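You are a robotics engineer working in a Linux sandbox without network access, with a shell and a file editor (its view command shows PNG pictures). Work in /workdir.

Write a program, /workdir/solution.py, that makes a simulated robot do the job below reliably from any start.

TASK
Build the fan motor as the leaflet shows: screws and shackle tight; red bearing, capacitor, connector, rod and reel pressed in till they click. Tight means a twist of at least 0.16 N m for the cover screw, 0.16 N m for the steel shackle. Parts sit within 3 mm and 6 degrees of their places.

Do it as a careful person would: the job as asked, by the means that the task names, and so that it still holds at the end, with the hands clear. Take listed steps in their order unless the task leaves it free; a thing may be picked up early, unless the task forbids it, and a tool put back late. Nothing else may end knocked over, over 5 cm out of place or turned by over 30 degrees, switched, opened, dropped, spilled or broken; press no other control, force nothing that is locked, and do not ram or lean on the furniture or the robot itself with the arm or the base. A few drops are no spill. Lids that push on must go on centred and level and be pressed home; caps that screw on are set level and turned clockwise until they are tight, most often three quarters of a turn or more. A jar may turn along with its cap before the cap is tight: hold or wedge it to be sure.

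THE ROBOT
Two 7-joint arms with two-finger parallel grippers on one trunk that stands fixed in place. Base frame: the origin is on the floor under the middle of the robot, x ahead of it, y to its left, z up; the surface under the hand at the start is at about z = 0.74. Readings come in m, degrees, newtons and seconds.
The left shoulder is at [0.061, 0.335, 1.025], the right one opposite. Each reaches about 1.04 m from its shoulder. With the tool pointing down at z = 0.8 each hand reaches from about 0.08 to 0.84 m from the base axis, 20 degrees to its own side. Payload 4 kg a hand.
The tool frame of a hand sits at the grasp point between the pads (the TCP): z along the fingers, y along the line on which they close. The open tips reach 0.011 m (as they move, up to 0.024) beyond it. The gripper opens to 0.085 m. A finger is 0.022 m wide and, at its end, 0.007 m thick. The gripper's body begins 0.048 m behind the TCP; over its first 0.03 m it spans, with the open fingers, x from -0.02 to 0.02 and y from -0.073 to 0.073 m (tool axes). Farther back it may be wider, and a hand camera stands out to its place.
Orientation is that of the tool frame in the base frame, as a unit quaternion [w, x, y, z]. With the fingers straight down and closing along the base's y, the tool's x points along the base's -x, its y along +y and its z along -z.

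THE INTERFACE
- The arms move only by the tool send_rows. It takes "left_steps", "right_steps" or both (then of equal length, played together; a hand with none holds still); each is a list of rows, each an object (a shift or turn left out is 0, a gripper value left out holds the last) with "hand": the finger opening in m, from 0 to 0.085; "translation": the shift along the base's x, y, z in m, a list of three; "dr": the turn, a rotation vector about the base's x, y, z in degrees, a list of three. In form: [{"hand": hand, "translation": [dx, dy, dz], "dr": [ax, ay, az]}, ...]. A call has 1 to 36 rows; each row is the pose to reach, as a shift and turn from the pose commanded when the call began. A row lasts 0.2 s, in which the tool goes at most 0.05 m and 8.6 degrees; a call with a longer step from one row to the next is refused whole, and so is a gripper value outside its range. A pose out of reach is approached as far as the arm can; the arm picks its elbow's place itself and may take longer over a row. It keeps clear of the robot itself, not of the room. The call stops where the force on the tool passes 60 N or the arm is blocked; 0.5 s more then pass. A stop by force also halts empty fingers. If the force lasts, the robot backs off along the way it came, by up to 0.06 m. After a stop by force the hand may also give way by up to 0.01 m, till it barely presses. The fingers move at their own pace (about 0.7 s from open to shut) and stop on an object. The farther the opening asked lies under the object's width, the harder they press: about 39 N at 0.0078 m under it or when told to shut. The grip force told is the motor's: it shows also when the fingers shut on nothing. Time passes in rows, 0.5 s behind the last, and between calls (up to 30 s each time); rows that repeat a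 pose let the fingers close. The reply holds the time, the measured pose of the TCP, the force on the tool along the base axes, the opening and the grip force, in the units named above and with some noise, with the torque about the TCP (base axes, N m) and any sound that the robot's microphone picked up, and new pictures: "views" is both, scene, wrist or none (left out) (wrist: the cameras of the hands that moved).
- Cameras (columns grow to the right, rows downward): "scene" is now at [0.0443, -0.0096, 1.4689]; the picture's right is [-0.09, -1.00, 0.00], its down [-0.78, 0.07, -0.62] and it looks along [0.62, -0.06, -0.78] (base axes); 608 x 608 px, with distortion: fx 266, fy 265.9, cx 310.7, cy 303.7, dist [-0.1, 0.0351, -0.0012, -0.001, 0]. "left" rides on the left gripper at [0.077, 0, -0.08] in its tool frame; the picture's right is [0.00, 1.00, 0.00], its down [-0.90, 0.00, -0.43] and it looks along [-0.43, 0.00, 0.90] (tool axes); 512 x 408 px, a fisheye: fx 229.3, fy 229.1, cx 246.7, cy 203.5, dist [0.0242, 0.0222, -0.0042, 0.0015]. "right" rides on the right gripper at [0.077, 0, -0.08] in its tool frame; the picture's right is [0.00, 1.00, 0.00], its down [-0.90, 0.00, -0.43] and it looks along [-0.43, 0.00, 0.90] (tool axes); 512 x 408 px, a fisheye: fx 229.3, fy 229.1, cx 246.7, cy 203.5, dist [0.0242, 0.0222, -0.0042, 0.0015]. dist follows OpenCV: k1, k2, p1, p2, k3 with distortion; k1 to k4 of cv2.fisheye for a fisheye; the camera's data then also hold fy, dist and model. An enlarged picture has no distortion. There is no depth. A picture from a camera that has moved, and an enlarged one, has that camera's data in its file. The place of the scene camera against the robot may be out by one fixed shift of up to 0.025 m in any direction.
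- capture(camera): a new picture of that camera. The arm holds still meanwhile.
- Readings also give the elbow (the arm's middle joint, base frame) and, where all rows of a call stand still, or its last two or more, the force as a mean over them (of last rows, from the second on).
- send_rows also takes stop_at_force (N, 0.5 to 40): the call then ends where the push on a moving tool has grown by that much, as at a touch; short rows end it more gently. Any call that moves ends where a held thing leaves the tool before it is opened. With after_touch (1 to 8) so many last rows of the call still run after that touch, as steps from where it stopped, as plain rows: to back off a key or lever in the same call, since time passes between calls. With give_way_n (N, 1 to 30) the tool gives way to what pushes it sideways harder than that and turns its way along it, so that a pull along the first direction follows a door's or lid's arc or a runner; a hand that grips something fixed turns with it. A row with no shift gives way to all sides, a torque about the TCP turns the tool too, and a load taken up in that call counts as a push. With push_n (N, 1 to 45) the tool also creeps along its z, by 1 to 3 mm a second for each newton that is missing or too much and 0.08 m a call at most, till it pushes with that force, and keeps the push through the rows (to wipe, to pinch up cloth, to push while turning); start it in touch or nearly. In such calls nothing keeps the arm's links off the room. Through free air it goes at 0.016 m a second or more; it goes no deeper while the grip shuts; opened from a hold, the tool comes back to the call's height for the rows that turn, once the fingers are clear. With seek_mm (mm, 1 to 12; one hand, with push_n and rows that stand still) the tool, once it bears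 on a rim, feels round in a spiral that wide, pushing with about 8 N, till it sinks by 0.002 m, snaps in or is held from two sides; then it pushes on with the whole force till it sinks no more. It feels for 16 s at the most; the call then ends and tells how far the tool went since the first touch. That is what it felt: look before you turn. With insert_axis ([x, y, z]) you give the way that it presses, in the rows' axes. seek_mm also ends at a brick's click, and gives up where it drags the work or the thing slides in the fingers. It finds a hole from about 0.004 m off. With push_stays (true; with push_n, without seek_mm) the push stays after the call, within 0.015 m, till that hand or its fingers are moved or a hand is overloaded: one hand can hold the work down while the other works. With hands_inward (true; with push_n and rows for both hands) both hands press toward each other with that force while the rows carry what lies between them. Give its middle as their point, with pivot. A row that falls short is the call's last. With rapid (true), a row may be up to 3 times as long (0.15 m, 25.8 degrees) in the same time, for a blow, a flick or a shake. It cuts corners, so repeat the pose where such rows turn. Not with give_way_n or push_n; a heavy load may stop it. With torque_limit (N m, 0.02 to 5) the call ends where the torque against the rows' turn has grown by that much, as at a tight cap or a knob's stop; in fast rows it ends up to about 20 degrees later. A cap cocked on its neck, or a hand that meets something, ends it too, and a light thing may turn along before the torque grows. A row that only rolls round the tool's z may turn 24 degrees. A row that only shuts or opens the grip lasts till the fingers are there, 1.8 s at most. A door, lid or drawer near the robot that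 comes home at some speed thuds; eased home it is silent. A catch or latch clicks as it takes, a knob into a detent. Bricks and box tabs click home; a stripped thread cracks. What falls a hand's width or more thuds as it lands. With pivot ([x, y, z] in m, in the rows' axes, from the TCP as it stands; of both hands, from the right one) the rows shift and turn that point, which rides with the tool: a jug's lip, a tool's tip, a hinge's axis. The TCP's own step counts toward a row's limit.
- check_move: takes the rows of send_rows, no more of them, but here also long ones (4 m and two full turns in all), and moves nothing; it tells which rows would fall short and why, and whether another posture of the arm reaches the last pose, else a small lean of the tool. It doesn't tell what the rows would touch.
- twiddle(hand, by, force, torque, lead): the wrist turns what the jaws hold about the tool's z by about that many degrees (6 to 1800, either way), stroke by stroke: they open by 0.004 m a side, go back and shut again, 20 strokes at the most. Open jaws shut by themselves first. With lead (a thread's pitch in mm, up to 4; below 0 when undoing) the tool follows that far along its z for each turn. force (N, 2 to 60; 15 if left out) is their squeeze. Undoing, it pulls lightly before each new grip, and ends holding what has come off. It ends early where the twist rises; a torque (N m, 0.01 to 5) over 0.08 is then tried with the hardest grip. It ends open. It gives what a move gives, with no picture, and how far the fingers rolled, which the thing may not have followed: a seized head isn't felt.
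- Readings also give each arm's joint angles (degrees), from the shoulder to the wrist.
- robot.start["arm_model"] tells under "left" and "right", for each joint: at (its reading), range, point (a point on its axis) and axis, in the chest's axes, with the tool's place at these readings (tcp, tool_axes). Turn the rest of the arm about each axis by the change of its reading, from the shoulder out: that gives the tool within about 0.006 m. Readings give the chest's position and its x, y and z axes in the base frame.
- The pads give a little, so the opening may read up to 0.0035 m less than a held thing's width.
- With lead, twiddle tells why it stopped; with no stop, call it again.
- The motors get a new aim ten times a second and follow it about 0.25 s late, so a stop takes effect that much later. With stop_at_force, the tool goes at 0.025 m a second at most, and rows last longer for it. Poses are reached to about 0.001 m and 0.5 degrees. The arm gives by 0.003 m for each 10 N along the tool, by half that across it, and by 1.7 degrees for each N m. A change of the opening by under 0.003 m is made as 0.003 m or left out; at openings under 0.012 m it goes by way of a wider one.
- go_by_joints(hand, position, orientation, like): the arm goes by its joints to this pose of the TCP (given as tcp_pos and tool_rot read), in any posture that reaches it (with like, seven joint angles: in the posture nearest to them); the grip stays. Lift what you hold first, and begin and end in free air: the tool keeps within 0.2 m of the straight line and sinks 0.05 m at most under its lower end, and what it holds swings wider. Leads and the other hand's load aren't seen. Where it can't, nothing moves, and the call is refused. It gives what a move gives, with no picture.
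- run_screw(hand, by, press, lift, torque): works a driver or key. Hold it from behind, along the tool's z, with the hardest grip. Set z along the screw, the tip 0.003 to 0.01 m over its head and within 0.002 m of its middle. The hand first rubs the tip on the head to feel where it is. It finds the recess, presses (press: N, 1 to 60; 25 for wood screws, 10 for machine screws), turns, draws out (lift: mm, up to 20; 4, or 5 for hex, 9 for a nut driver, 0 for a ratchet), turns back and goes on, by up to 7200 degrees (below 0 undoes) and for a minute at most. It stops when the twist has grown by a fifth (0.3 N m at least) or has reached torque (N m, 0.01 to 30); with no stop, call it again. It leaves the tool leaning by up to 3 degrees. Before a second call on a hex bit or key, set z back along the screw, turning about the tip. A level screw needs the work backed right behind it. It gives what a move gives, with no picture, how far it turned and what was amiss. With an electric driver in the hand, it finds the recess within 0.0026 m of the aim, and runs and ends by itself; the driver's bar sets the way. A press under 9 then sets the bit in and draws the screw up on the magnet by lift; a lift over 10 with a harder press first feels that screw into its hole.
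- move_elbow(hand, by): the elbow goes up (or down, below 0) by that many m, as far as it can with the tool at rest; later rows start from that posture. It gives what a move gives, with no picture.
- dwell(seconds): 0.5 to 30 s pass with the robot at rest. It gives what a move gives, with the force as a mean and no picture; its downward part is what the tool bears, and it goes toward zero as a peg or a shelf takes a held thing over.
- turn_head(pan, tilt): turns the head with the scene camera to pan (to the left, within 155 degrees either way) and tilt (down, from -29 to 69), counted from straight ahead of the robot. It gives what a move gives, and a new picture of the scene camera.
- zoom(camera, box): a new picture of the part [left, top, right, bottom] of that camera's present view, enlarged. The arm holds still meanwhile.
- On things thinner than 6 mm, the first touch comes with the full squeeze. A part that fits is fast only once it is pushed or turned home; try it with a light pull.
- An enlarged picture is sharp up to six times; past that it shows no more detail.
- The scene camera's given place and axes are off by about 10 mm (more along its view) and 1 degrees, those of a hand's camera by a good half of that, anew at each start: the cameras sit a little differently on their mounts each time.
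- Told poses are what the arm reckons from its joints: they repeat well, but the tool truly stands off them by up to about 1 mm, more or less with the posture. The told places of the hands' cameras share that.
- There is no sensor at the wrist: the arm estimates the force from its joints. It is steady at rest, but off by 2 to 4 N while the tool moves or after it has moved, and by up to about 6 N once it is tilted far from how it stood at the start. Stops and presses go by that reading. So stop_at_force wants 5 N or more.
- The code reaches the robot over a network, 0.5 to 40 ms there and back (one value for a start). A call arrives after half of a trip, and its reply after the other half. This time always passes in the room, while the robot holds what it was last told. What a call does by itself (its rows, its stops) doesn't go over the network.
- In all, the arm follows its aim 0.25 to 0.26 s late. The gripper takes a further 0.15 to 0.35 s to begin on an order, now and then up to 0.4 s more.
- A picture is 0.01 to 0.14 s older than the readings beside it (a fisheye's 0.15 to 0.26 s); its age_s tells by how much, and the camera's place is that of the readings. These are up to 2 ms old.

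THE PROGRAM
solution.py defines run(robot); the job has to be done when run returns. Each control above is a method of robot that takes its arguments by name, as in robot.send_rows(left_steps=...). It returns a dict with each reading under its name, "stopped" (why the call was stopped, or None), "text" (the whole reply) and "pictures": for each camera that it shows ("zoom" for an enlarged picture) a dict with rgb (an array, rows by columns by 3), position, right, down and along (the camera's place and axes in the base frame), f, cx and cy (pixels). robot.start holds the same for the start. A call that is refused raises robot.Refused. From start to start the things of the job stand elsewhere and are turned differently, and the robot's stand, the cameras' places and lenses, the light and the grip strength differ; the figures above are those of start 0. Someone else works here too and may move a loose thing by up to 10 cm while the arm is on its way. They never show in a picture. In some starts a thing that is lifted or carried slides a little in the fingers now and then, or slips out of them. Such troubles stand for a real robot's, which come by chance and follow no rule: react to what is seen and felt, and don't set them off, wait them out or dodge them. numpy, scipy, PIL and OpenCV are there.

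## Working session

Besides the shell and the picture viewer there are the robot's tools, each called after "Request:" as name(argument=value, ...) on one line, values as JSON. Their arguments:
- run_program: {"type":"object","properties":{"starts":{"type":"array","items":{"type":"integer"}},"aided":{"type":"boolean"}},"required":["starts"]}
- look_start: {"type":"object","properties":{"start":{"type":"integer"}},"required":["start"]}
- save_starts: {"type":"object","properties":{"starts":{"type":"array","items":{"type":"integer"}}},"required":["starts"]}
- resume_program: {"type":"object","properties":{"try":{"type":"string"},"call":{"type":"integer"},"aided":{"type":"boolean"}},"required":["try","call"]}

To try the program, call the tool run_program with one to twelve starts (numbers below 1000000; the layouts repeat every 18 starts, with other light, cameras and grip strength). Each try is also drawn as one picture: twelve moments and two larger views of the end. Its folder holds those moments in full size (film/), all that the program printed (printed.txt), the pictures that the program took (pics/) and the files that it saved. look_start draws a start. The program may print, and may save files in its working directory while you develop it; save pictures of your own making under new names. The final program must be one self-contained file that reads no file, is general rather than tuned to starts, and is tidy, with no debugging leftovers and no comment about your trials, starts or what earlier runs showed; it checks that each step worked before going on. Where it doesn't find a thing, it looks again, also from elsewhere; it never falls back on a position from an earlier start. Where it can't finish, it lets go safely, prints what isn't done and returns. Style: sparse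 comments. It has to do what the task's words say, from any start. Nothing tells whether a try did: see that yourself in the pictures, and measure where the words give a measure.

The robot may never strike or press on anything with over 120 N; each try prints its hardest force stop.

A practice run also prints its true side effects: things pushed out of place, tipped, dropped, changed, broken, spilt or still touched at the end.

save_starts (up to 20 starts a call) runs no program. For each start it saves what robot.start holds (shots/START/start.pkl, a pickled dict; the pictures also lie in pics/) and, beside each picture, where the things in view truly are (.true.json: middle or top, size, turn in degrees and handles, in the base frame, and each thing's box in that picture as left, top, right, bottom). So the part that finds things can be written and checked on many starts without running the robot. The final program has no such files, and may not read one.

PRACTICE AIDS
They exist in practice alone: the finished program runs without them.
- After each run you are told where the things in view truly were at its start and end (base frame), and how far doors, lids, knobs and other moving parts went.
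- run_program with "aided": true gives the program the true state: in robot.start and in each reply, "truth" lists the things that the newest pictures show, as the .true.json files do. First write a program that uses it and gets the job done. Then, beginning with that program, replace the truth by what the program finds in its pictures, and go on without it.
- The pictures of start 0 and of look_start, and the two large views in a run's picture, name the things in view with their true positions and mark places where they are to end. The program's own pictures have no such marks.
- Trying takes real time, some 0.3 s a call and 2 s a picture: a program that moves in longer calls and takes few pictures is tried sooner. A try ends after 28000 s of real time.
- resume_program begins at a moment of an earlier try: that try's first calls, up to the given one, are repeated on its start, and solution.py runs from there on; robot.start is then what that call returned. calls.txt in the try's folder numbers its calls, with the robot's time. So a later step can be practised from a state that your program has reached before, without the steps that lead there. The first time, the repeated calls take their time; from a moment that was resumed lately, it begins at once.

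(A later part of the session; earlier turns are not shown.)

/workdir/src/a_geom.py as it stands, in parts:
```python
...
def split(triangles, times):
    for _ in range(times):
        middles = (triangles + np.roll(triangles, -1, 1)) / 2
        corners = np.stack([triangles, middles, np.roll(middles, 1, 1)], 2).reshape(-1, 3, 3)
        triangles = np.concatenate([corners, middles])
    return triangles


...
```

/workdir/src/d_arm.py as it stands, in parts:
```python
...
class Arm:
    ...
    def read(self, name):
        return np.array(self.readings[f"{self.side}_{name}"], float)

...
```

```bash
cd /workdir && for r in 017 018 019; do echo "== $r"; cut -c1-220 runs/${r}_start3/printed.txt | grep -v "   T " | head -48; done
```

```text
== 017
  look screw [349.58 -88.71 778.  ] d [0.08 0.29 0.  ] tilt 0.00 yaw 0.00 sup 0.64
  settle [-0.19 -0.19  0.1 ] [-0.23  0.25 -0.11]
[  62.9   30.3   13.3   79.3   -7.4   71.3 -133.9]
0 [  0.09  -0.62 791.2 ] [-0.1  0.9  4.3] -0.05 | [  1.6   -1.   790.41] [ 0.8 -2.4  3.4] -0.14 -9.8 None 94.3 13.1 353.6
      [(3.0, [0.777, 0.793])]
1 [  0.17  -1.13 790.71] [-1.3 -1.4  5.1] -0.04 | [  0.51  -0.67 790.21] [-1.9  0.   4.1] -0.12 -10.0 None 95.3 11.8 364.3
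      [(93.0, [0.777, 0.793])]
2 [  0.52  -0.03 790.2 ] [-0.2 -0.4  4. ] -0.01 | [ -0.11  -0.51 789.6 ] [ 0.7 -1.3  3. ] -0.11 -10.1 None 93.6 12.6 374.8
      [(-177.0, [0.776, 0.792])]
3 [  0.07   0.06 789.7 ] [0.3 0.4 4.8] -0.11 | [ -0.39  -0.21 789.1 ] [-0.4 -0.7  3.2] -0.18 -9.9 None 94.0 11.7 385.2
      [(-87.0, [0.776, 0.792])]
4 [  0.58   0.44 789.29] [-0.9 -0.3  4.7] -0.04 | [ -1.01   0.05 788.6 ] [-1.3 -0.8  4.2] -0.15 -10.0 None 95.8 13.9 395.6
      [(3.0, [0.775, 0.791])]
5 [  0.25   1.31 788.69] [-1.9 -0.1  4.6] 0.1 | [ -1.23   0.24 788.09] [-0.4 -0.4  3. ] 0.0 -9.8 None 95.5 12.6 406.2
      [(92.0, [0.774, 0.79])]
6 [ -0.15   1.43 788.2 ] [0.6 1.1 6.7] -0.13 | [ -0.87   0.11 787.69] [ 0.1 -1.   5. ] -0.18 -9.8 None 94.5 18.3 416.7
      [(-179.0, [0.774, 0.79])]
7 [  0.13   0.92 787.7 ] [0.  0.4 6.2] -0.07 | [ -1.37  -0.19 786.89] [-1.1 -0.3  6.5] -0.1 -9.6 None 96.8 20.1 427.1
      [(-88.0, [0.773, 0.789])]
Traceback (most recent call last):
  File "/workdir/src/d_arm.py", line 62, in call
    reply = getattr(self.robot, name)(**arguments)
Refused: row 1 steps farther than a row can; nothing moved

During handling of the above exception, another exception occurred:

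Traceback (most recent call last):
  File "solution.py", line 12, in run
    r=L.send([P(y0-22.9*k,top-5-.05*k) for k in range(1,13)],torque_limit=.3)
  File "/workdir/src/d_arm.py", line 101, in send
    reply = self.call("send_rows", **{self.side + "_steps": self.rows(self.aim, poses, width)}, **options)
  File "/workdir/src/d_arm.py", line 64, in call
    raise Trouble(f"{name} was refused: {refusal}")
<run_path>.Trouble: send_rows was refused: row 1 steps farther than a row can; nothing moved
== 018
[351.29 -87.69 790.99] -95.19039919831812
8 7.9 [  0.27   1.19 787.3 ] [0.6 1.2 8.6] [ 0.25 -0.05 -0.08] 29.7 [(-91.0, 0.816), (-90.0, 0.781)] []
16 15.7 [  0.27   1.19 787.19] [-0.1  1.1  8.6] [ 0.24 -0.2  -0.05] 29.7 [(-91.0, 0.816), (-104.0, 0.789), (-90.0, 0.781)] []
24 23.6 [  0.49   0.79 787.1 ] [-0.2  0.2  7.8] [ 0.21 -0.09 -0.17] 29.7 [(-91.0, 0.816), (-112.0, 0.789), (-90.0, 0.781)] []
32 31.8 [  0.7   0.6 787.1] [0.8 1.3 7.1] [0.2  0.08 0.07] 29.7 [(-91.0, 0.816), (-120.0, 0.789), (-90.0, 0.781)] []
40 39.7 [  0.69   0.91 787.  ] [0.  1.5 8.7] [ 0.19 -0.32  0.02] 29.7 [(-91.0, 0.816), (-128.0, 0.789), (-90.0, 0.781)] []
48 47.8 [  0.88   0.5  787.  ] [0.6 1.3 6.4] [ 0.06 -0.06 -0.03] 29.7 [(-91.0, 0.816), (-136.0, 0.789), (-90.0, 0.781)] []
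56 55.9 [  1.19   0.27 787.  ] [0.1 1.  7.7] [ 0.05 -0.22 -0.09] 29.7 [(-91.0, 0.816), (-144.0, 0.789), (-90.0, 0.781)] []
64 63.9 [  1.31   0.05 787.  ] [0.4 1.3 6.8] [ 0.06 -0.23 -0.05] 29.7 [(-91.0, 0.816), (-152.0, 0.789), (-90.0, 0.781)] []
72 71.8 [  1.4    0.43 787.1 ] [-0.9 -0.9  7.7] [ 0.14 -0.4  -0.03] 29.7 [(-91.0, 0.816), (-160.0, 0.789), (-90.0, 0.781)] []
80 79.6 [  1.27   0.38 787.01] [-0.1  0.3  7.4] [ 0.06 -0.33 -0.02] 29.7 [(-91.0, 0.816), (-168.0, 0.789), (-90.0, 0.781)] []
88 87.7 [  1.41  -0.04 786.8 ] [0.3 0.6 6.5] [ 0.01 -0.26 -0.15] 29.7 [(-91.0, 0.816), (-176.0, 0.789), (-90.0, 0.781)] []
96 95.7 [  1.49   0.01 786.8 ] [ 0.8 -0.5  7.2] [ 0.22 -0.13 -0.08] 29.7 [(-91.0, 0.816), (176.0, 0.789), (-90.0, 0.781)] []
104 103.8 [  1.64   0.07 786.7 ] [-0.6  0.9  6.8] [-0.04 -0.34 -0.11] 29.7 [(-91.0, 0.816), (168.0, 0.789), (-90.0, 0.781)] []
112 112.0 [  1.24  -0.2  786.9 ] [-0.1 -1.3  7.4] [ 0.1  -0.23 -0.16] 29.7 [(-91.0, 0.816), (160.0, 0.789), (-90.0, 0.781)] []
120 119.6 [  1.22  -0.06 786.9 ] [1.2 0.6 7.5] [-0.01 -0.35 -0.11] 29.7 [(-91.0, 0.816), (152.0, 0.789), (-90.0, 0.781)] []
128 127.8 [  1.36  -0.2  787.  ] [ 0.5 -0.8  7.5] [ 0.17 -0.05 -0.11] 29.7 [(-91.0, 0.816), (144.0, 0.789), (-90.0, 0.781)] []
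136 135.9 [  1.36  -0.33 787.01] [ 0.5 -1.1  6.2] [ 0.07 -0.12  0.  ] 29.7 [(-91.0, 0.816), (136.0, 0.789), (-90.0, 0.781)] []
144 143.7 [  1.33  -0.41 786.9 ] [ 0.  -0.2  5.4] [ 0.08 -0.23 -0.12] 29.7 [(-91.0, 0.816), (128.0, 0.789), (-90.0, 0.781)] []
152 151.5 [  1.16  -0.87 786.9 ] [ 0.4 -0.6  7.1] [ 0.04 -0.31 -0.12] 29.7 [(-91.0, 0.816), (124.0, 0.789), (-90.0, 0.781)] []
160 160.0 [  1.03  -0.84 786.81] [ 0.5 -0.1  7.1] [-0.2   0.05 -0.2 ] 29.7 [(-91.0, 0.816), (119.0, 0.789), (-90.0, 0.781)] []
168 167.6 [  0.37  -0.74 786.8 ] [ 0.3 -0.4  5.3] [-0.12 -0.08  0.07] 29.7 [(-91.0, 0.816), (112.0, 0.789), (-90.0, 0.781)] []
176 175.4 [  0.77  -0.77 786.8 ] [-0.5 -1.5  6.3] [-0.07 -0.09  0.  ] 29.7 [(-91.0, 0.816), (105.0, 0.789), (-90.0, 0.781)] []
184 183.3 [  0.63  -0.75 786.8 ] [-0.1 -0.2  7.4] [-0.06 -0.07  0.13] 29.7 [(-91.0, 0.816), (97.0, 0.789), (-90.0, 0.781)] []
192 191.3 [  0.86  -0.71 786.81] [-2.1  0.2  7.5] [-0.05 -0.16  0.12] 29.7 [(-91.0, 0.816), (89.0, 0.789), (-90.0, 0.781)] []
200 199.3 [  0.69  -0.79 786.81] [ 0.4 -1.7  6.4] [0.11 0.07 0.31] 29.7 [(-91.0, 0.816), (81.0, 0.789), (-90.0, 0.781)] []
== 019
208 207.4 [  0.74  -0.66 786.91] 6.7 0.25 29.7 [] []
216 215.1 [  0.4   -0.56 786.9 ] 6.7 0.27 29.7 [] []
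224 223.1 [  0.31  -0.05 786.9 ] 5.4 0.32 29.7 [] []
232 231.0 [  0.71   1.03 786.81] 7.1 0.37 29.7 [] []
240 238.8 [  0.35   2.17 786.7 ] 5.6 0.31 29.7 [] []
248 246.7 [  0.4    2.58 786.6 ] 6.9 0.52 29.3 [] []
256 254.7 [  0.4    2.21 786.6 ] 6.6 0.4 29.3 [] []
264 262.5 [  0.08   2.15 786.7 ] 6.9 0.51 29.3 [] []
272 270.4 [  0.14   2.45 786.7 ] 7.5 0.64 29.3 [] []
280 278.6 [  0.12   2.38 786.69] 7.3 0.62 29.7 [] []
288 285.8 [  0.39   2.81 786.69] 9.7 0.8 29.7 [] []
296 293.8 [  0.21   2.35 786.59] 8.2 1.08 29.9 [] []
304 301.8 [  1.33   5.03 786.3 ] 5.3 0.74 29.9 [] []
312 309.9 [  2.35   5.23 786.1 ] 6.5 0.95 30.4 [] []
320 317.9 [  3.73   6.47 785.71] 6.8 0.77 30.8 [] []
328 326.2 [  3.45   5.95 785.5 ] 4.7 0.75 30.8 [] []
t: 482.3
left_tcp_pos: [0.3515, -0.0841, 0.9658]
left_tool_rot: [0.0, 0.509, 0.861, 0.01]
left_wrist_force: [2.4, 4.3, 4.7]
left_mean force: [2.21, 4.75, 5.74]
left_torque: [0.67, -0.25, 0.75]
left_gripper_width: 0.0308
left_grasp_force: 35.9
left_joint angles: [40.0, 33.5, -26.2, 79.2, 16.0, 71.5, 173.5]
left_elbow: [0.2401, 0.1869, 1.377]
right_tcp_pos: [0.4002, -0.3996, 1.0797]
right_tool_rot: [0.002, 1.0, -0.001, -0.001]
right_wrist_force: [0.4, -1.0, 0.7]
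right_mean force: [0.4, -1.01, 0.67]
right_torque: [0.19, -0.05, -0.1]
right_gripper_width: 0.0548
right_grasp_force: 0.0
right_joint angles: [7.9, 4.9, 21.7, 95.5, -1.6, 80.0, 13.9]
right_elbow: [0.0989, -0.3299, 1.444]
left joints allow a turn about the tool's z of: [30.0, -360.0]
chest position: [0.0001, 0.0001, 1.0247]
chest axes: [[1.0, 0.0, 0.0], [0.0, 1.0, -0.0001], [0.0, 0.0001, 1.0]]
head pan, tilt: [-5.1, 52.6]
```

```bash
cd /workdir && awk '/== tightening/{f=1} f' runs/032_start10/log.txt | cut -c1-200 | grep -v " twist " | head -70
```

```text
782s c577 k130 == tightening the screws
792s c583 k130   likeness 0.53 0
792s c583 k130 study driver True [ 387.7 -214.5  766.3] t87
804s c589 k132   recheck driver 0.43 [-1.3 -1.8 -0. ]
817s c596 k133   grip driver 28.50 28.40 [ 386.2 -195.3  781.6] [ 0.   0.1 -1. ] [ 386.2 -216.3  766.3] t87
817s c597 k133   held [-13.9  -0.3  13.9] [-13.9  -0.2  14. ] 86.56 0.08
835s c608 k134   handover [-0.3 -1.5 -1.5] 0.16
836s c610 k135   handover [-0.4 -0.2 -0.1] 0.22
844s c614 k136   taken 29.50 [ 1.  -0.2 -1.1] [ 0.3  0.1 -1.8]
856s c624 k136   tip [  0.1  -0.1 178.9] 0.53 0.14
856s c625 k138   motor [-0.3  0.4  0.2] 0.54 1.17
856s c626 k139   host screw 1 [ 0.3 -0.8  0. ] 0.17 0.38
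871s c634 k140   on head [-0.7  0.1 -3.1] 129.70 [-0.3 -0.4 -1. ]
883s c641 k140   stroke [-0.3  0.8 -4.8] [0.  0.1 3. ] -0.13 -104.50 None [527.1 -13.6 786.5] t0 err [0.1 0.4 0.5] T t0 y0.0 z778
895s c644 k140   stroke [ 0.2  0.4 -5.3] [0.4 0.  6.6] -0.16 -103.90 None [527.1 -13.6 786.5] t0 err [0.1 0.4 1.5] T t0 y90.0 z777
905s c647 k140   stroke [ 0.2  0.3 -5.7] [-1.8 -0.6  7.1] 0.05 -100.80 None [527.1 -13.6 786.5] t0 err [ 0.1 -0.6  2.5] T t0 y179.0 z776
916s c650 k140   stroke [ 0.2  0.  -6.3] [ 0.4 -0.9  5.5] -0.10 -102.00 None [527.1 -13.6 786.5] t0 err [-0.9 -0.6  2.5] T t0 y-91.0 z776
927s c653 k140   stroke [ 0.1 -0.1 -6.6] [-0.5  0.1  6.8] -0.15 -101.90 None [527.1 -13.6 786.5] t0 err [-0.9 -0.6  3.5] T t0 y-1.0 z775
937s c656 k140   stroke [ 0.6  0.  -7. ] [ 0.6 -1.8  5.9] -0.13 -101.80 None [527.1 -13.6 786.5] t0 err [-0.9 -0.6  3.5] T t0 y89.0 z775
949s c659 k140   stroke [ 0.5  0.3 -7.8] [ 0.6 -1.3  5.2] -0.06 -101.30 None [527.1 -13.6 786.5] t0 err [-0.9 -0.6  4.5] T t0 y178.0 z774
958s c662 k140   stroke [ 0.3  2.3 -7.9] [ 0.1  0.7 -0.8] -0.03 46.10 stopped in row 5 (right hand): the torque grew by the amount [527.1 -13.6 786.5] t0 err [-0.9 -0.6  4.5] T t0 y83.0 z774
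988s c692 k140   driven False 5.19
989s c695 k140   tip [ -1.3   0.1 178.9] 0.34 0.14
989s c696 k142   motor [0.2 0.1 0.1] 0.53 1.18
989s c697 k143   host screw 1 [-0.5 -0.3  0. ] 0.70 0.45
1002s c703 k144   on head [-0.4  0.5 -3.4] 123.40 [ 1.  -0.7  3.2]
1018s c712 k144   stroke [ 0.1  1.1 -4.7] [-0.6 -0.9  3.7] -0.04 -110.30 None [527.4 -13.4 782.8] t0 err [-0.6 -0.4  1.8] T t0 y171.0 z773
1027s c715 k144   stroke [ 0.7  1.1 -4.9] [-1.   0.6 -0.8] 0.06 11.00 stopped in row 7 (right hand): the torque grew by the amount [527.4 -13.4 782.8] t0 err [-0.6 -0.4  1.8] T t0 y46.0 z773
1057s c745 k144   driven False 4.38
1059s c748 k144   tip [ -1.9   0.1 178.8] 0.43 0.14
1059s c749 k146   motor [0.2 0.2 0.1] -0.61 1.17
1059s c750 k147   host screw 1 [-0.1  0.1  0. ] 0.09 0.45
1070s c755 k148   on head [-0.6  0.3 -2.1] 123.70 [ 0.6  0.1 -0.6]
1084s c764 k148   stroke [ 0.   0.4 -3.1] [-0.7  0.1  0.3] -0.05 45.70 stopped in row 5 (right hand): the torque grew by the amount [526.8 -13.7 782.5] t0 err [-0.2 -0.7  1.5] T t0 y-11.0 z773
1105s c785 k148   driven True 5.76
1107s c788 k148   tip [ -3.3   0.4 183.6] 0.19 0.12
1107s c789 k150   motor [0.8 1.6 0.1] -2.67 1.27
1107s c790 k151   host screw 2 [-0.3 -0.5  0. ] -2.58 0.42
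1120s c796 k152   on head [-0.6 -0.3 -5.4] 122.50 [ 0.7 -0.6  0.5]
1137s c805 k152   stroke [-1.2  0.8 -7.6] [-0.2  1.6  4.2] 0.15 -104.20 None [400.   65.8 786.8] t0 err [-0.  -0.2  1.8] T t0 y9.0 z777
1149s c808 k152   stroke [-0.8  0.  -8.1] [ 0.4  1.2 -0.6] 0.15 -64.30 stopped in row 10 (right hand): the torque grew by the amoun [400.   65.8 786.8] t0 err [-0.  -0.2  1.8] T t0 y149.0 z777
1179s c838 k152   driven False 5.00
1186s c843 k152   tip [ -2.8   0.4 183.5] 0.25 0.11
1186s c844 k154   motor [ 0.1 -0.1 -0.3] -0.19 1.27
1186s c845 k155   host screw 2 [-0.5 -0.5  0. ] -2.76 0.52
1200s c852 k156   on head [-0.8  0.4 -4.4] 127.50 [-0.2 -0.6  1. ]
1214s c860 k156   stroke [-0.6  0.6 -6.8] [-0.6 -0.5  4.8] -0.02 -101.30 None [399.6  65.5 784.8] t0 err [-0.4 -0.5  0.8] T t0 y-165.0 z776
1224s c863 k156   stroke [-0.4  0.6 -7.1] [ 0.  -1.7  8.6] 0.02 -101.20 None [399.6  65.5 784.8] t0 err [-0.4 -0.5  0.8] T t0 y-76.0 z776
1235s c866 k156   stroke [-0.1 -0.2 -7.9] [-0.6 -0.9  6.3] -0.01 -101.10 None [399.6  65.5 784.8] t0 err [-0.4 -0.5  1.8] T t0 y13.0 z775
1245s c869 k156   stroke [-0.   0.1 -8.4] [-0.7 -0.3  8.2] -0.08 -98.50 None [399.6  65.5 784.8] t0 err [-0.4 -0.5  2.8] T t0 y103.0 z774
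1256s c872 k156   stroke [-0.  -0.1 -8.8] [-1.1 -3.2  6.3] 0.03 -98.20 None [399.6  65.5 784.8] t0 err [-0.4 -1.5  2.8] T t0 y-164.0 z774
1267s c875 k156   stroke [ 0.1  0.2 -9.2] [ 0.2 -2.9  7.3] 0.01 -98.40 None [399.6  65.5 784.8] t0 err [-0.4 -1.5  3.8] T t0 y-75.0 z773
1278s c878 k156   stroke [ 1.6  0.7 -9.7] [ 0.7  0.3 -1.7] -0.20 -36.70 stopped in row 10 (right hand): the torque grew by the amoun [399.6  65.5 784.8] t0 err [-0.4 -1.5  3.8] T t0 y86.0 z773
1308s c908 k156   driven False 1.71
1313s c913 k156   tip [ -5.4   1.3 183.2] 1.30 0.13
1313s c914 k158   motor [ 0.1 -0.2  0. ] -0.88 1.28
1313s c915 k159   host screw 2 [ 0.   0.1 -0. ] -3.65 0.62
1326s c921 k160   on head [-0.3  1.2 -4.4] 123.10 [ 0.8 -1.1 -1. ]
1338s c929 k160 TROUBLE tightening the screws send_rows was refused: row 1 steps farther than a row can; nothing moved
1339s c930 k160     off [-0.1 -1.4 -3.9]
1343s c934 k160   gauge 2.42 [-0.2 -0.5 -1.3] [0.5 0.1 2.5] 0.20 29.50
1343s c934 k161   in hand [ 569.  -222.6  880.9] t1
1347s c937 k161   put [-1.4 -0.2 -1.5]
1349s c939 k161 == tightening the screws
1358s c946 k161   likeness 0.14 0
1358s c946 k161 study driver False [ 569.8 -221.8  854.5] t1
1361s c950 k165 sought driver 0 0.36 True 0.43 [ 486.9 -267.   775.9] t79
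1369s c955 k165   likeness 0.45 0
1369s c955 k165 study driver True [ 481.7 -266.8  776.7] t80
1369s c955 k167 TROUBLE tightening the screws no grasp takes the driver to its place
```

```bash
cd /workdir && awk '$1>=1548 && $1<=1562' runs/032_start0/trace.txt; awk '$1>=853 && $1<=886' runs/032_start0/trace.txt; for s in 0 10 2 14; do ls -l --time-style=full-iso runs/032_start$s/{solution.py,k001.pkl,log.txt} | awk '{print $7,$9}'; tail -1 runs/032_start$s/calls.txt; done
```

```text
1548 move_ l [347.6 -76.6 990.5] [  0.   0. -10.] [ 143.  144. 1393.] [  68.   29.   21.   80.  170.  -73. -122.] [-0.1 -1.  -2.1] 29.5
1549 send_ l [348.1 -76.7 996.4] [  0.  -0. -10.] [  41.  -13. 1268.] [  95.   54.   93.   81.  126.  -98. -175.] [-1.9  0.7  0.2] 29.5
1550 move_ l [348.1 -76.7 996.6] [  0.  -0. -10.] [  41.  -13. 1269.] [  95.   54.   93.   81.  126.  -97. -175.] [-1.9  0.6  0.2] 29.5
1551 send_ l [ 385.7 -136.  1027.4] [-0. -3. -9.] [  98.  -46. 1210.] [  86.   63.  109.   79.   94. -112. -175.] [-0.7 -0.5  0.1] 29.5
1552 move_ l [ 385.5 -136.  1027.2] [-0. -3. -9.] [  98.  -46. 1210.] [  86.   63.  109.   80.   94. -112. -175.] [-0.9 -0.6  0.2] 29.5
1553 send_ l [ 388.3 -138.  1026.9] [-0. -4. -9.] [ 112.  -56. 1186.] [  84.   67.  114.   80.   88. -117. -175.] [-0.5 -0.4 -1. ] 29.5
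1554 move_ l [ 387.8 -138.4 1027.2] [-0. -4. -9.] [  96.  -39. 1224.] [  86.   61.  106.   80.   96. -109. -175.] [-0.2 -1.  -0.8] 29.5
1555 send_ l [ 389.4 -127.3 1054.5] [-0. -3. -9.] [ 114.  -43. 1212.] [  84.   63.  113.   78.   92. -118. -175.] [-0.1 -1.2 -1.3] 29.5
1558 send_ l [441.9 208.3 952.8] [-0. -3. -9.] [ 238.  101. 1330.] [  54.   43.   87.  108.  123.  -91. -123.] [-0.4 -0.4  0.6] 29.5
1560 send_ l [441.8 208.4 939.7] [-0. -3. -9.] [ 244.   99. 1325.] [  54.   44.   86.  109.  122.  -90. -121.] [-0.9 -1.1  0.4] 29.5
1561 send_ l [442.1 208.  924.4] [-0. -3. -9.] [ 251.   96. 1318.] [  53.   45.   84.  111.  120.  -88. -120.] [-0.2 -0.9  1.3] 29.5
1562 send_ l [442.1 207.7 925.4] [-0. -3. -9.] [ 251.   97. 1319.] [  53.   45.   84.  111.  120.  -88. -120.] [-0.4 -1.5  0.2] 29.5
854 send_ r [ 337.5 -343.8  814.8] [ -0.   1. -10.] [ 226. -295. 1410.] [ 14.  23.  26. 136. -30.  27. -52.] [-1.4 -0.3 -2.7] 28.8
855 send_ r [ 368.  -320.8  996.2] [ -0.   3. -10.] [ 109. -317. 1443.] [ 22.   6.  41. 114. -21.  69. -62.] [-1.8 -2.  -0.7] 28.8
856 send_ r [ 412.9 -286.2  995.9] [-0.  6. -8.] [ 212. -318. 1417.] [  7.  21.  39. 109. -44.  84. -39.] [-2.7 -1.9 -1.5] 28.8
857 move_ r [ 413.2 -285.4  996.1] [-0.  6. -8.] [ 196. -345. 1423.] [ -4.  19.  24. 109. -41.  80. -44.] [-2.  -1.5 -1.7] 28.8
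858 send_ r [ 428.2 -273.4  995.6] [-0.  7. -7.] [ 227. -356. 1410.] [ -7.  23.  23. 107. -47.  84. -39.] [-3.7 -1.4 -0.6] 28.8
859 send_ l [ 365.4  242.6 1092. ] [ -0.  -3. -10.] [ 129.  118. 1382.] [  76.   31.  115.  102.  140. -102. -158.] [-0.5  0.2  0.2] 56.5
860 move_ l [ 365.1  243.1 1092.2] [  0.  -3. -10.] [  83.  194. 1422.] [  86.   18.  110.  102.  149.  -92. -172.] [-0.8 -0.9  0.9] 56.5
861 send_ l [ 408.1   -4.8 1105.6] [ 0. -6. -8.] [ 100.  117. 1385.] [  82.   30.   91.   96.  115.  -93. -174.] [ 1.8 -2.2  0.8] 56.5
862 move_ l [ 407.8   -4.4 1106. ] [ 0. -6. -8.] [  98.  131. 1394.] [  82.   28.   89.   96.  117.  -90. -175.] [ 0.5 -1.2  0.7] 56.5
863 send_ l [ 428.8 -128.2 1112.7] [-0. -7. -7.] [ 116.   87. 1364.] [  79.   36.   80.   89.  100.  -88. -175.] [ 1.7 -0.7  2. ] 56.5
864 move_ l [ 428.9 -127.9 1113. ] [-0. -7. -7.] [ 116.   87. 1364.] [  79.   35.   80.   89.  100.  -88. -175.] [ 1.8 -0.6  2.1] 56.5
865 send_ l [ 429.  -181.3 1060.4] [-0. -7. -7.] [ 120.   49. 1333.] [  80.   42.   76.   89.   94.  -83. -174.] [ 1.4 -1.7  1.9] 56.5
867 send_ l [ 429.4 -209.  1031.2] [-0. -7. -7.] [ 123.   32. 1315.] [  80.   46.   73.   88.   90.  -80. -174.] [-0.3 -1.1  2.1] 56.5
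869 send_ l [ 429.3 -219.3 1020.6] [-0. -7. -7.] [ 124.   23. 1306.] [  80.   47.   72.   88.   89.  -80. -175.] [ 0.2 -1.1  2.3] 56.5
870 send_ l [ 430.  -219.1 1020.6] [ 0. -7. -7.] [ 124.   24. 1307.] [  80.   47.   72.   88.   89.  -79. -174.] [ 0.2 -1.2  3.4] 56.5
871 send_ l [ 429.5 -219.2 1021. ] [ 0. -7. -7.] [ 122.   25. 1308.] [  80.   47.   72.   88.   89.  -79. -174.] [ 2.2 -1.4  2.6] 56.5
872 send_ l [ 429.5 -219.2 1021.2] [ 0. -7. -7.] [ 122.   25. 1308.] [  80.   47.   72.   88.   89.  -79. -174.] [ 1.9 -1.9  3.2] 29.3
873 send_ r [ 428.2 -273.7  996.1] [-0.  7. -7.] [ 226. -356. 1411.] [ -7.  23.  23. 107. -47.  84. -39.] [-3.5 -2.2  0.3] 56.5
874 send_ r [ 428.1 -352.1 1073.1] [-0.  7. -7.] [ 214. -377. 1413.] [-15.  22.  26.  93. -42. 100. -42.] [-2.8 -1.5  0.3] 56.5
875 send_ r [ 428.9 -378.5 1073.8] [-0.  4. -9.] [ 174. -348. 1429.] [ -6.  16.  27.  90. -28.  91. -53.] [-2.4 -1.1 -0.9] 56.5
876 send_ r [ 428.8 -403.2 1073.4] [ -0.   1. -10.] [ 139. -329. 1438.] [  5.  10.  26.  91. -10.  82. -66.] [-2.4  0.3  0.9] 56.5
877 send_ r [ 329.8 -449.9 1080.4] [  0.  -0. -10.] [  42. -337. 1445.] [  2.  -3.  26. 103.   1.  80.  -7.] [-0.3 -0.5 -0.2] 56.5
878 send_ l [ 449.3 -197.3 1021. ] [ 0. -5. -9.] [ 142.   11. 1287.] [  77.   51.   76.   70.  105.  -87. -171.] [ 1.7 -0.8  0.8] 29.3
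879 move_ l [ 449.6 -196.9 1020.8] [ 0. -5. -9.] [ 154.   49. 1324.] [  73.   44.   60.   70.  116.  -78. -175.] [-0.2 -2.2  0.9] 29.3
880 send_ l [ 468.1 -175.8 1021.7] [ -0.  -1. -10.] [ 202.   25. 1279.] [  66.   52.   60.   44.  129.  -96. -170.] [-1.5 -0.6  0.7] 29.3
881 move_ l [ 468.8 -175.3 1021.5] [ -0.  -1. -10.] [ 213.   49. 1298.] [  63.   49.   44.   44.  141.  -92. -174.] [ 0.3 -0.8 -0.4] 29.3
882 send_ l [ 479.3 -164.3  996.9] [  0.  -0. -10.] [ 236.   30. 1262.] [  61.   55.   44.   33.  144.  -99. -168.] [-0.4 -1.5  0.2] 29.3
883 move_ l [ 479.5 -164.2  996.4] [  0.   0. -10.] [ 263.   61. 1277.] [  54.   53.   16.   33.  167.  -96. -175.] [-0.1 -0.7 -0.4] 29.3
09:04:16.422862535 runs/032_start0/k001.pkl
10:13:20.459521486 runs/032_start0/log.txt
09:02:53.948669324 runs/032_start0/solution.py
1785 2576.6 s move_elbow
09:03:50.652676842 runs/032_start10/k001.pkl
09:40:19.931437951 runs/032_start10/log.txt
09:02:26.812808405 runs/032_start10/solution.py
966 1386.9 s send_rows
09:04:23.119346980 runs/032_start2/k001.pkl
11:46:12.912754645 runs/032_start2/log.txt
09:02:57.343999263 runs/032_start2/solution.py
4089 5184.3 s send_rows
09:04:17.716442440 runs/032_start14/k001.pkl
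09:19:56.395386344 runs/032_start14/log.txt
09:02:56.436446894 runs/032_start14/solution.py
490 666.7 s send_rows
```

```bash
cd /workdir && grep -h "TROUBLE\|==" runs/032_start0/log.txt | head -40 | cut -c1-200; for s in 3 4 14 10; do echo "--- $s"; grep -h "TROUBLE" runs/032_start$s/log.txt | cut -c1-160; done
```

```text
121s c104 k21 == fitting the red bearing
204s c144 k28 == fitting the red bearing
208s c149 k30 == fitting the ring
254s c180 k36 == fitting the ring
260s c186 k38 == fitting the stator
303s c218 k44 == fitting the stator
307s c223 k46 == fitting the spacer
354s c254 k53 == fitting the spacer
360s c261 k55 == fitting the blue bearing
403s c292 k62 == fitting the blue bearing
408s c298 k64 == fitting the cover
456s c330 k70 == fitting the cover
501s c362 k77 == fitting the cover
507s c369 k80 == fitting the screw 1
553s c399 k86 == fitting the screw 1
611s c439 k94 == fitting the screw 1
620s c447 k96 == fitting the screw 2
664s c480 k102 == fitting the screw 2
717s c516 k107 TROUBLE fitting the screw 2 send_rows was refused: row 1 steps farther than a row can; nothing moved
727s c525 k108 == fitting the screw 2
774s c561 k114 == fitting the screw 2
824s c600 k122 TROUBLE fitting the screw 2 the fingers are in the way of the screw 2
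834s c609 k123 == fitting the screw 2
880s c643 k130 == fitting the screw 2
885s c649 k132 == fitting the screw 3
920s c674 k137 == fitting the screw 3
972s c711 k143 == fitting the screw 3
1038s c756 k151 TROUBLE fitting the screw 3 the fingers are in the way of the screw 3
1048s c765 k152 == fitting the screw 3
1104s c799 k159 == fitting the screw 3
1139s c829 k166 == fitting the screw 3
1145s c835 k168 == tightening the screws
2184s c1554 k222 TROUBLE tightening the screws send_rows was refused: row 1 steps farther than a row can; nothing moved
2196s c1564 k223 == tightening the screws
2539s c1754 k241 TROUBLE tightening the screws send_rows was refused: row 1 steps farther than a row can; nothing moved
2549s c1764 k242 == tightening the screws
2564s c1779 k248 TROUBLE tightening the screws no grasp takes the driver to its place
--- 3
282s c201 k42 TROUBLE fitting the stator the left arm stopped: stopped in row 3 (left hand): the held thing left the tool; the commanded pose is now the measure
750s c534 k117 TROUBLE fitting the screw 1 the fingers did not close on the screw 1
792s c561 k121 TROUBLE fitting the screw 1 the fingers did not close on the screw 1
1113s c754 k159 TROUBLE fitting the screw 2 the screw 2 is no longer where it was
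1137s c774 k163 TROUBLE fitting the screw 2 the screw 2 is no longer where it was
1298s c879 k180 TROUBLE fitting the screw 2 the fingers did not close on the screw 2
1330s c902 k184 TROUBLE fitting the screw 2 the right arm stopped: stopped in row 3 (right hand): the held thing left the tool; the commanded pose is now the me
1403s c947 k194 TROUBLE fitting the screw 2 no grasp takes the screw 2 to its place
1413s c954 k196 TROUBLE fitting the screw 2 no grasp takes the screw 2 to its place
--- 4
226s c163 k34 TROUBLE fitting the ring the left arm stopped: stopped in row 4 (left hand): the held thing left the tool; the commanded pose is now the measured 
516s c381 k85 TROUBLE fitting the screw 1 the fingers did not close on the screw 1
788s c567 k119 TROUBLE fitting the screw 2 the fingers did not close on the screw 2
802s c576 k121 TROUBLE fitting the screw 2 no grasp takes the screw 2 to its place
811s c583 k123 TROUBLE fitting the screw 2 no grasp takes the screw 2 to its place
819s c590 k125 TROUBLE fitting the screw 2 no grasp takes the screw 2 to its place
828s c597 k127 TROUBLE fitting the screw 2 no grasp takes the screw 2 to its place
836s c604 k129 TROUBLE fitting the screw 2 no grasp takes the screw 2 to its place
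844s c611 k131 TROUBLE fitting the screw 2 no grasp takes the screw 2 to its place
852s c618 k133 TROUBLE fitting the screw 2 no grasp takes the screw 2 to its place
864s c626 k135 TROUBLE fitting the screw 2 no grasp takes the screw 2 to its place
872s c633 k137 TROUBLE fitting the screw 2 no grasp takes the screw 2 to its place
880s c640 k139 TROUBLE fitting the screw 2 no grasp takes the screw 2 to its place
889s c647 k141 TROUBLE fitting the screw 2 no grasp takes the screw 2 to its place
--- 14
566s c409 k92 TROUBLE fitting the screw 2 no grasp takes the screw 2 to its place
573s c415 k94 TROUBLE fitting the screw 2 no grasp takes the screw 2 to its place
580s c421 k96 TROUBLE fitting the screw 2 no grasp takes the screw 2 to its place
587s c427 k98 TROUBLE fitting the screw 2 no grasp takes the screw 2 to its place
594s c433 k100 TROUBLE fitting the screw 2 no grasp takes the screw 2 to its place
601s c439 k102 TROUBLE fitting the screw 2 no grasp takes the screw 2 to its place
608s c445 k104 TROUBLE fitting the screw 2 no grasp takes the screw 2 to its place
616s c451 k106 TROUBLE fitting the screw 2 no grasp takes the screw 2 to its place
623s c457 k108 TROUBLE fitting the screw 2 no grasp takes the screw 2 to its place
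630s c463 k110 TROUBLE fitting the screw 2 no grasp takes the screw 2 to its place
638s c469 k112 TROUBLE fitting the screw 2 no grasp takes the screw 2 to its place
644s c475 k114 TROUBLE fitting the screw 2 no grasp takes the screw 2 to its place
652s c481 k116 TROUBLE fitting the screw 2 no grasp takes the screw 2 to its place
658s c487 k118 TROUBLE fitting the screw 2 no grasp takes the screw 2 to its place
--- 10
362s c266 k58 TROUBLE fitting the blue bearing the blue bearing is no longer where it was
546s c406 k95 TROUBLE fitting the screw 1 the fingers are in the way of the screw 1
1338s c929 k160 TROUBLE tightening the screws send_rows was refused: row 1 steps farther than a row can; nothing moved
1369s c955 k167 TROUBLE tightening the screws no grasp takes the driver to its place
1378s c962 k169 TROUBLE tightening the screws no grasp takes the driver to its place
```

```bash
cd /workdir && cat > /tmp/flip.py <<'E'
import re,glob
for f in sorted(glob.glob('runs/03[12]_start*/trace.txt')):
    last={}; L=open(f).read().splitlines(); shown=0
    for i,l in enumerate(L):
        g=re.findall(r'\[([^\]]*)\]',l); J=list(map(float,g[3].split())); s=l.split()[2]
        if s in last and (J[5]>0)!=(last[s][5]>0):
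            print(f); 
            if shown<1: print('\n'.join('   '+x for x in L[i-3:i+3]))
            shown+=1
        last[s]=J
E
python3 /tmp/flip.py | cut -c1-170 | head -80
```

```text
runs/032_start0/trace.txt
   492 send_ l [ 367.6  235.2 1080.6] [  0.  -3. -10.] [  52.  338. 1445.] [ 15.  -2.  11. 104. -14.  76.   1.] [-0.1 -0.5  1.2] 27.2
   493 send_ l [ 404.5   19.8 1080.6] [ 1. -5. -9.] [ 115.  310. 1441.] [ 25.   8.  -1.  99. -30.  58.  20.] [ 0.5 -0.3  2.3] 27.2
   494 send_ l [ 442.6 -195.5 1080.1] [ 1. -7. -7.] [ 210.  238. 1407.] [ 33.  25. -11.  87. -40.  38.  47.] [0.7 0.1 1.9] 27.2
   495 send_ l [ 464.7 -325.4  822.1] [ 1. -8. -6.] [ 425.  185. 1177.] [ 23.  69. -48.  83. -32.  -4.  88.] [ 1.6 -1.8  2.6] 27.2
   496 move_ l [ 465.1 -325.2  822.6] [ 1. -8. -6.] [ 362.  124. 1234.] [ 35.  60. -22.  84.  71. -17. -33.] [ 1.5 -1.7  2.7] 27.2
   498 send_ l [ 466.9 -325.8  816.7] [ 0. -8. -6.] [ 368.  124. 1224.] [ 35.  62. -20.  80.  89. -21. -47.] [ 1.6 -1.8  2.5] 27.2
runs/032_start0/trace.txt
runs/032_start0/trace.txt
```

```bash
cd /workdir && grep -n "blue" runs/032_start7/log.txt | head -14 | cut -c1-170; grep -h "likeness" -A1 runs/032_start*/log.txt | grep -v "^--" | paste - - | awk '$6>0 {print $9,$10,$5,$6}' | sort | awk '{k=$1" "($2=="bearing"?$2:""); a[k]=a[k]" "$3"/"$4} END{for(k in a) print k,a[k]}' | cut -c1-600; grep -n "likeness" runs/032_start7/log.txt | sed -n '7,12p'
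```

```text
14:119s c103 k21 found blue bearing 0.85 [ 532.2 -132.   757. ] t0 err [1.2 1.  0. ] T t0 y17.0 z752
111:391s c286 k62 == fitting the blue bearing
113:399s c293 k62 study blue bearing True [ 532.6 -131.8  757.1] t0 err [1.6 1.2 0.1] T t0 y17.0 z752
114:399s c293 k64 misfit blue bearing 63.89 [  96.7 -142.4  -48.6] 0.00 0.69 True
115:399s c295 k64 plan blue bearing right True 35 [ 3.6  0.  25.9] [ 0.   0.2 -1. ] [ 0.   0.2 -1. ] [435.9  10.7 800.1]
116:405s c299 k64   recheck blue bearing 1.05 [-0.2 -0.4  0. ]
117:413s c304 k65   grip blue bearing 34.70 35 [ 531.4 -135.1  777.8] [ 0.   0.2 -1. ] [ 532.4 -132.2  757.1] t0 err [ 0.4  0.8 -0.9] T t0 y17.0 z752
125:431s c317 k69 == fitting the blue bearing
127:439s c324 k69 study blue bearing False [435.6  10.5 805.7] t0 err [ 1.6 -0.5  0.7] T t0 y15.0 z800
128:444s c329 k73 sought blue bearing 0 0.36 True 0.36 none
129:444s c329 k73 sought blue bearing 0 0.36 False 0.36 none
130:444s c329 k73 sought blue bearing 0 0.18 True 0.18 none
131:444s c329 k73 sought blue bearing 0 0.18 True 0.18 none
132:444s c329 k73 sought blue bearing 0 0.18 False 0.18 none
k52   0.73/0.75
k81   0.89/0.96
k53   0.49/0.53 0.53/0.59 0.54/0.58 0.57/0.56
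k48   0.68/0.72
k199   0.60/0.45
k181   0.67/0.60
k148   0.54/0.14 0.94/0.91
k130   0.66/0.46
k125   0.86/0.83
k77   0.84/0.85 0.87/0.85 0.90/0.92
k26   0.84/0.86
k177   0.49/0.08
k103   0.39/0.41
k78   0.94/1.00
k60   0.52/0.47
k55   0.55/0.67
k155   0.46/0.27 0.95/0.88
k127   0.93/0.89
k104   0.83/0.80
k84   0.86/0.88
k61   0.60/0.58
k28   0.80/0.68 0.83/0.79 0.84/0.75 0.84/0.81 0.84/0.86 0.85/0.86 0.86/0.78
k128   0.63/0.55
k105   0.41/0.38 0.46/0.26 0.50/0.12
k62   0.45/0.48 0.47/0.49
k57   0.50/0.49
k34   0.72/0.82
k204   0.63/0.15
k162   0.92/0.86
k134   0.94/0.93
k129   0.61/0.49
k111   0.86/0.83
k163   0.43/0.20
k112   0.63/0.52
k36   0.63/0.75 0.65/0.76 0.67/0.77 0.70/0.81 0.74/0.80 0.78/0.88
k192   0.56/0.08
k159   0.43/0.17 0.67/0.58
k141   0.94/0.87
k113   0.66/0.49 0.67/0.61 0.92/0.92
k88   0.66/0.59 0.91/0.92
k70   0.44/0.51 0.76/0.94 0.88/0.87
k94   0.62/0.57
k66   0.37/0.38
k194   0.59/0.28
k166   0.70/0.59
k120   0.90/0.93
k95   0.91/0.90
k44   0.65/0.67 0.65/0.70 0.67/0.71 0.69/0.68 0.71/0.69 0.71/0.81 0.73/0.78
k121   0.61/0.45
k96   0.40/0.34 0.50/0.47
k196   0.58/0.10
k117   0.65/0.48
k74   0.92/0.91
k69   0.35/0.33 0.37/0.50
k174   0.62/0.50
k151   0.54/0.28
k118   0.88/0.83
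80:309s c224 k46   likeness 1.03 0
94:348s c254 k53   likeness 0.54 0.58
108:391s c286 k60   likeness 0.52 0.47
112:399s c293 k62   likeness 1.05 0
126:439s c324 k69   likeness 0.35 0.33
```

```bash
cd /workdir && for s in 0 2 3 4 7 8 10 14; do grep -h "likeness" -A1 runs/032_start$s/log.txt | grep -v "^--" | paste - - | awk '$6>0 && $11!="screw" {printf "%s %s/%s  ", $11,$5,$6}'; echo; done | cut -c1-300; python3 dev/show.py 4 400 032_start7 70-71 032_start4 67-68
```

```text
red 0.83/0.79  ring 0.65/0.76  stator 0.71/0.69  spacer 0.53/0.59  blue 0.47/0.49  cover 0.88/0.87  cover 0.84/0.85  
red 0.84/0.75  ring 0.74/0.80  stator 0.65/0.67  spacer 0.50/0.47  blue 0.41/0.38  cover 0.92/0.92  cover 0.90/0.93  cover 0.93/0.89  cover 0.94/0.93  cover 0.94/0.87  cover 0.94/0.91  cover 0.95/0.88  cover 0.92/0.86  
red 0.86/0.78  ring 0.67/0.77  stator 0.68/0.72  spacer 0.50/0.49  blue 0.37/0.38  cover 0.92/0.91  cover 0.89/0.96  cover 0.91/0.92  cover 0.91/0.90  
red 0.84/0.86  ring 0.71/0.81  stator 0.73/0.75  spacer 0.60/0.58  blue 0.44/0.51  cover 0.94/1.00  
red 0.80/0.68  ring 0.70/0.81  stator 0.65/0.70  spacer 0.54/0.58  spacer 0.52/0.47  blue 0.35/0.33  
red 0.84/0.86  ring 0.72/0.82  stator 0.67/0.71  spacer 0.55/0.67  blue 0.40/0.34  cover 0.83/0.80  cover 0.86/0.83  cover 0.88/0.83  cover 0.86/0.83  
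red 0.85/0.86  ring 0.63/0.75  stator 0.69/0.68  spacer 0.49/0.53  blue 0.37/0.50  cover 0.87/0.85  cover 0.86/0.88  
red 0.84/0.81  ring 0.78/0.88  stator 0.73/0.78  spacer 0.57/0.56  blue 0.45/0.48  cover 0.76/0.94  cover 0.90/0.92  
```

View /tmp/m.png

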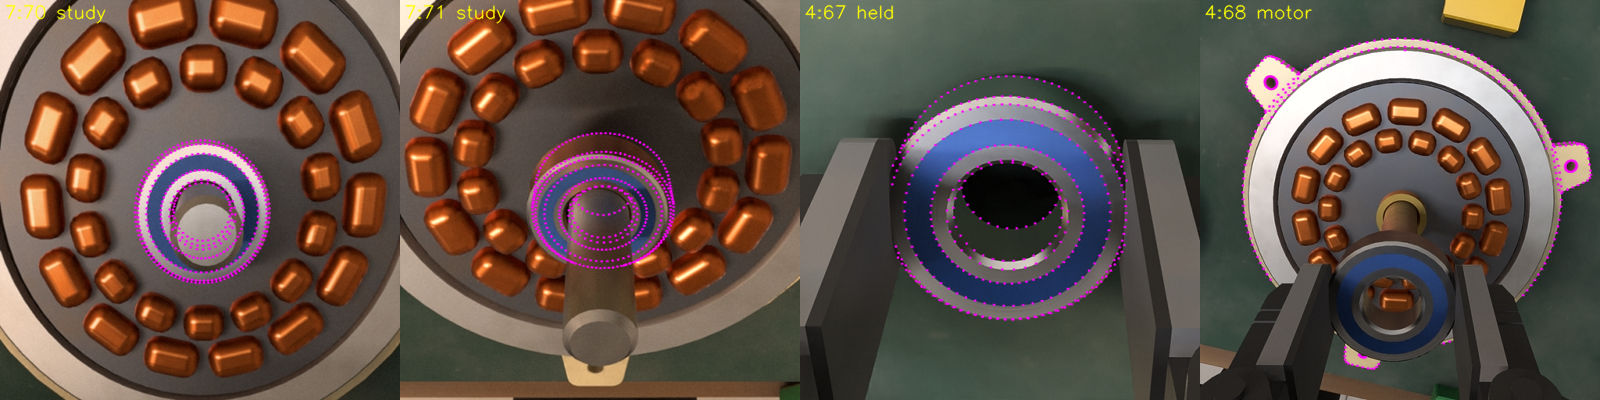

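```bash
cd /workdir && grep -n "screw" runs/032_start2/log.txt | cut -c1-190 | head -60; grep -n "cover" runs/032_start2/log.txt | grep "misfit\|TROUB" | cut -c1-190 | head
```

```text
18:120s c104 k21 found screw 1 0.36 none
19:120s c104 k21 found screw 2 0.36 none
20:120s c104 k21 found screw 3 0.36 none
107:379s c323 k89 found screw 1 0.36 none
108:379s c323 k89 found screw 2 0.36 none
109:379s c323 k89 found screw 3 0.36 none
282:886s c655 k165 == fitting the screw 1
291:937s c729 k201 found screw 1 0.36 none
292:937s c729 k201 found screw 2 0.36 none
293:937s c729 k201 found screw 3 0.36 none
294:937s c729 k201 sought screw 1 1 0.36 True 0.36 none
295:937s c729 k201 sought screw 1 1 0.36 False 0.36 none
296:937s c729 k201 sought screw 1 1 0.18 True 0.24 [283.1 306.3 745. ] t80 err [-32.9 259.3 -10. ] T t78 y174.0 z748
298:975s c735 k201 study screw 1 False [283.1 306.3 745. ] t80 err [-32.9 259.3 -10. ] T t78 y174.0 z748
299:975s c735 k203 sought screw 1 1 0.18 True 0.24 [283.4  64.  745. ] t80 err [-32.6  17.  -10. ] T t78 y174.0 z748
301:986s c740 k203 study screw 1 False [283.4  64.  745. ] t80 err [-32.6  17.  -10. ] T t78 y174.0 z748
302:986s c740 k205 sought screw 1 1 0.18 False 0.20 [281.6 116.4 745. ] t80 err [-34.4  69.4 -10. ] T t78 y174.0 z748
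304:999s c746 k205 study screw 1 False [281.6 116.4 745. ] t80 err [-34.4  69.4 -10. ] T t78 y174.0 z748
313:1029s c788 k227 found screw 1 0.36 none
314:1029s c788 k227 found screw 2 0.36 none
315:1029s c788 k227 found screw 3 0.36 none
316:1029s c788 k227 sought screw 1 2 0.36 True 0.36 none
317:1029s c788 k227 sought screw 1 2 0.36 False 0.36 none
318:1029s c788 k227 sought screw 1 2 0.18 True 0.25 [ 281.  -159.2  745. ] t80 err [-137.    13.8  -10. ] T t78 y125.0 z748
320:1064s c793 k227 study screw 1 False [ 281.  -159.2  745. ] t80 err [-137.    13.8  -10. ] T t78 y125.0 z748
321:1064s c793 k229 sought screw 1 2 0.18 True 0.25 [283.3 -49.5 745. ] t80 err [-32.7 -96.5 -10. ] T t78 y174.0 z748
323:1073s c798 k229 study screw 1 False [283.3 -49.5 745. ] t80 err [-32.7 -96.5 -10. ] T t78 y174.0 z748
324:1073s c798 k231 sought screw 1 2 0.18 False 0.25 [283.3 -49.5 745. ] t80 err [-32.7 -96.5 -10. ] T t78 y174.0 z748
326:1083s c804 k231 study screw 1 False [283.3 -49.5 745. ] t80 err [-32.7 -96.5 -10. ] T t78 y174.0 z748
335:1130s c878 k269 found screw 1 0.36 none
336:1130s c878 k269 found screw 2 0.36 none
337:1130s c878 k269 found screw 3 0.36 none
338:1130s c878 k269 sought screw 1 3 0.36 True 0.36 none
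339:1130s c878 k269 sought screw 1 3 0.36 False 0.36 none
340:1130s c878 k269 sought screw 1 3 0.18 True 0.23 [283.5  77.2 745. ] t80 err [-32.5  30.2 -10. ] T t78 y174.0 z748
342:1163s c883 k269 study screw 1 False [283.5  77.2 745. ] t80 err [-32.5  30.2 -10. ] T t78 y174.0 z748
343:1163s c883 k271 sought screw 1 3 0.18 True 0.23 [283.3  59.8 745. ] t80 err [-32.7  12.8 -10. ] T t78 y174.0 z748
345:1177s c889 k271 study screw 1 False [283.3  59.8 745. ] t80 err [-32.7  12.8 -10. ] T t78 y174.0 z748
346:1177s c889 k273 sought screw 1 3 0.18 False 0.22 [282.9  38.9 745. ] t80 err [-33.1  -8.1 -10. ] T t78 y174.0 z748
348:1190s c895 k273 study screw 1 False [282.9  38.9 745. ] t80 err [-33.1  -8.1 -10. ] T t78 y174.0 z748
349:1190s c895 k275 TROUBLE fitting the screw 1 the screw 1 is nowhere to be seen
350:1192s c896 k275 == fitting the screw 1
359:1239s c970 k311 found screw 1 0.36 none
360:1239s c970 k311 found screw 2 0.36 none
361:1239s c970 k311 found screw 3 0.36 none
362:1239s c970 k311 sought screw 1 1 0.36 True 0.36 none
363:1239s c970 k311 sought screw 1 1 0.36 False 0.36 none
364:1239s c970 k311 sought screw 1 1 0.18 True 0.24 [283.2  60.  745. ] t80 err [-32.8  13.  -10. ] T t78 y174.0 z748
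366:1273s c975 k311 study screw 1 False [283.2  60.  745. ] t80 err [-32.8  13.  -10. ] T t78 y174.0 z748
367:1273s c975 k313 sought screw 1 1 0.18 True 0.23 [282.9 305.6 745. ] t80 err [-33.1 258.6 -10. ] T t78 y174.0 z748
369:1290s c981 k313 study screw 1 False [282.9 305.6 745. ] t80 err [-33.1 258.6 -10. ] T t78 y174.0 z748
370:1290s c981 k315 sought screw 1 1 0.18 False 0.23 [283.   47.8 745. ] t80 err [-33.    0.8 -10. ] T t78 y174.0 z748
372:1302s c986 k315 study screw 1 False [283.   47.8 745. ] t80 err [-33.    0.8 -10. ] T t78 y174.0 z748
381:1333s c1028 k337 found screw 1 0.36 none
382:1333s c1028 k337 found screw 2 0.36 none
383:1333s c1028 k337 found screw 3 0.36 none
384:1333s c1028 k337 sought screw 1 2 0.36 True 0.36 none
385:1333s c1028 k337 sought screw 1 2 0.36 False 0.36 none
386:1333s c1028 k337 sought screw 1 2 0.18 True 0.22 [282.2  34.6 745. ] t80 err [-33.8 -12.4 -10. ] T t78 y174.0 z748
388:1367s c1033 k337 study screw 1 False [282.2  34.6 745. ] t80 err [-33.8 -12.4 -10. ] T t78 y174.0 z748
149:506s c401 k109 misfit cover 116.76 [  95.9 -274.2  -28.7] 0.00 0.04 True
165:550s c433 k116 misfit cover 1.09 [ 1.4 -2.3 -0.3] 0.12 -0.45 True
182:593s c464 k123 misfit cover 1.35 [ 1.4 -2.   0.2] 0.33 -1.08 True
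198:644s c498 k130 misfit cover 1.20 [ 1.1 -2.4 -0.3] 0.12 0.96 True
214:689s c529 k137 misfit cover 1.15 [ 2.1 -2.   0.1] 0.19 -0.36 True
230:733s c560 k144 misfit cover 1.44 [ 1.9 -3.1  0.1] 0.00 119.59 True
246:774s c589 k151 misfit cover 1.28 [ 2.2 -2.4  0.1] 0.15 -0.58 True
262:818s c620 k158 misfit cover 1.31 [ 2.  -2.6  0.1] 0.00 119.42 True
281:886s c655 k165 misfit cover 0.96 [ 1.  -0.8  0.1] 0.00 120.77 True
```

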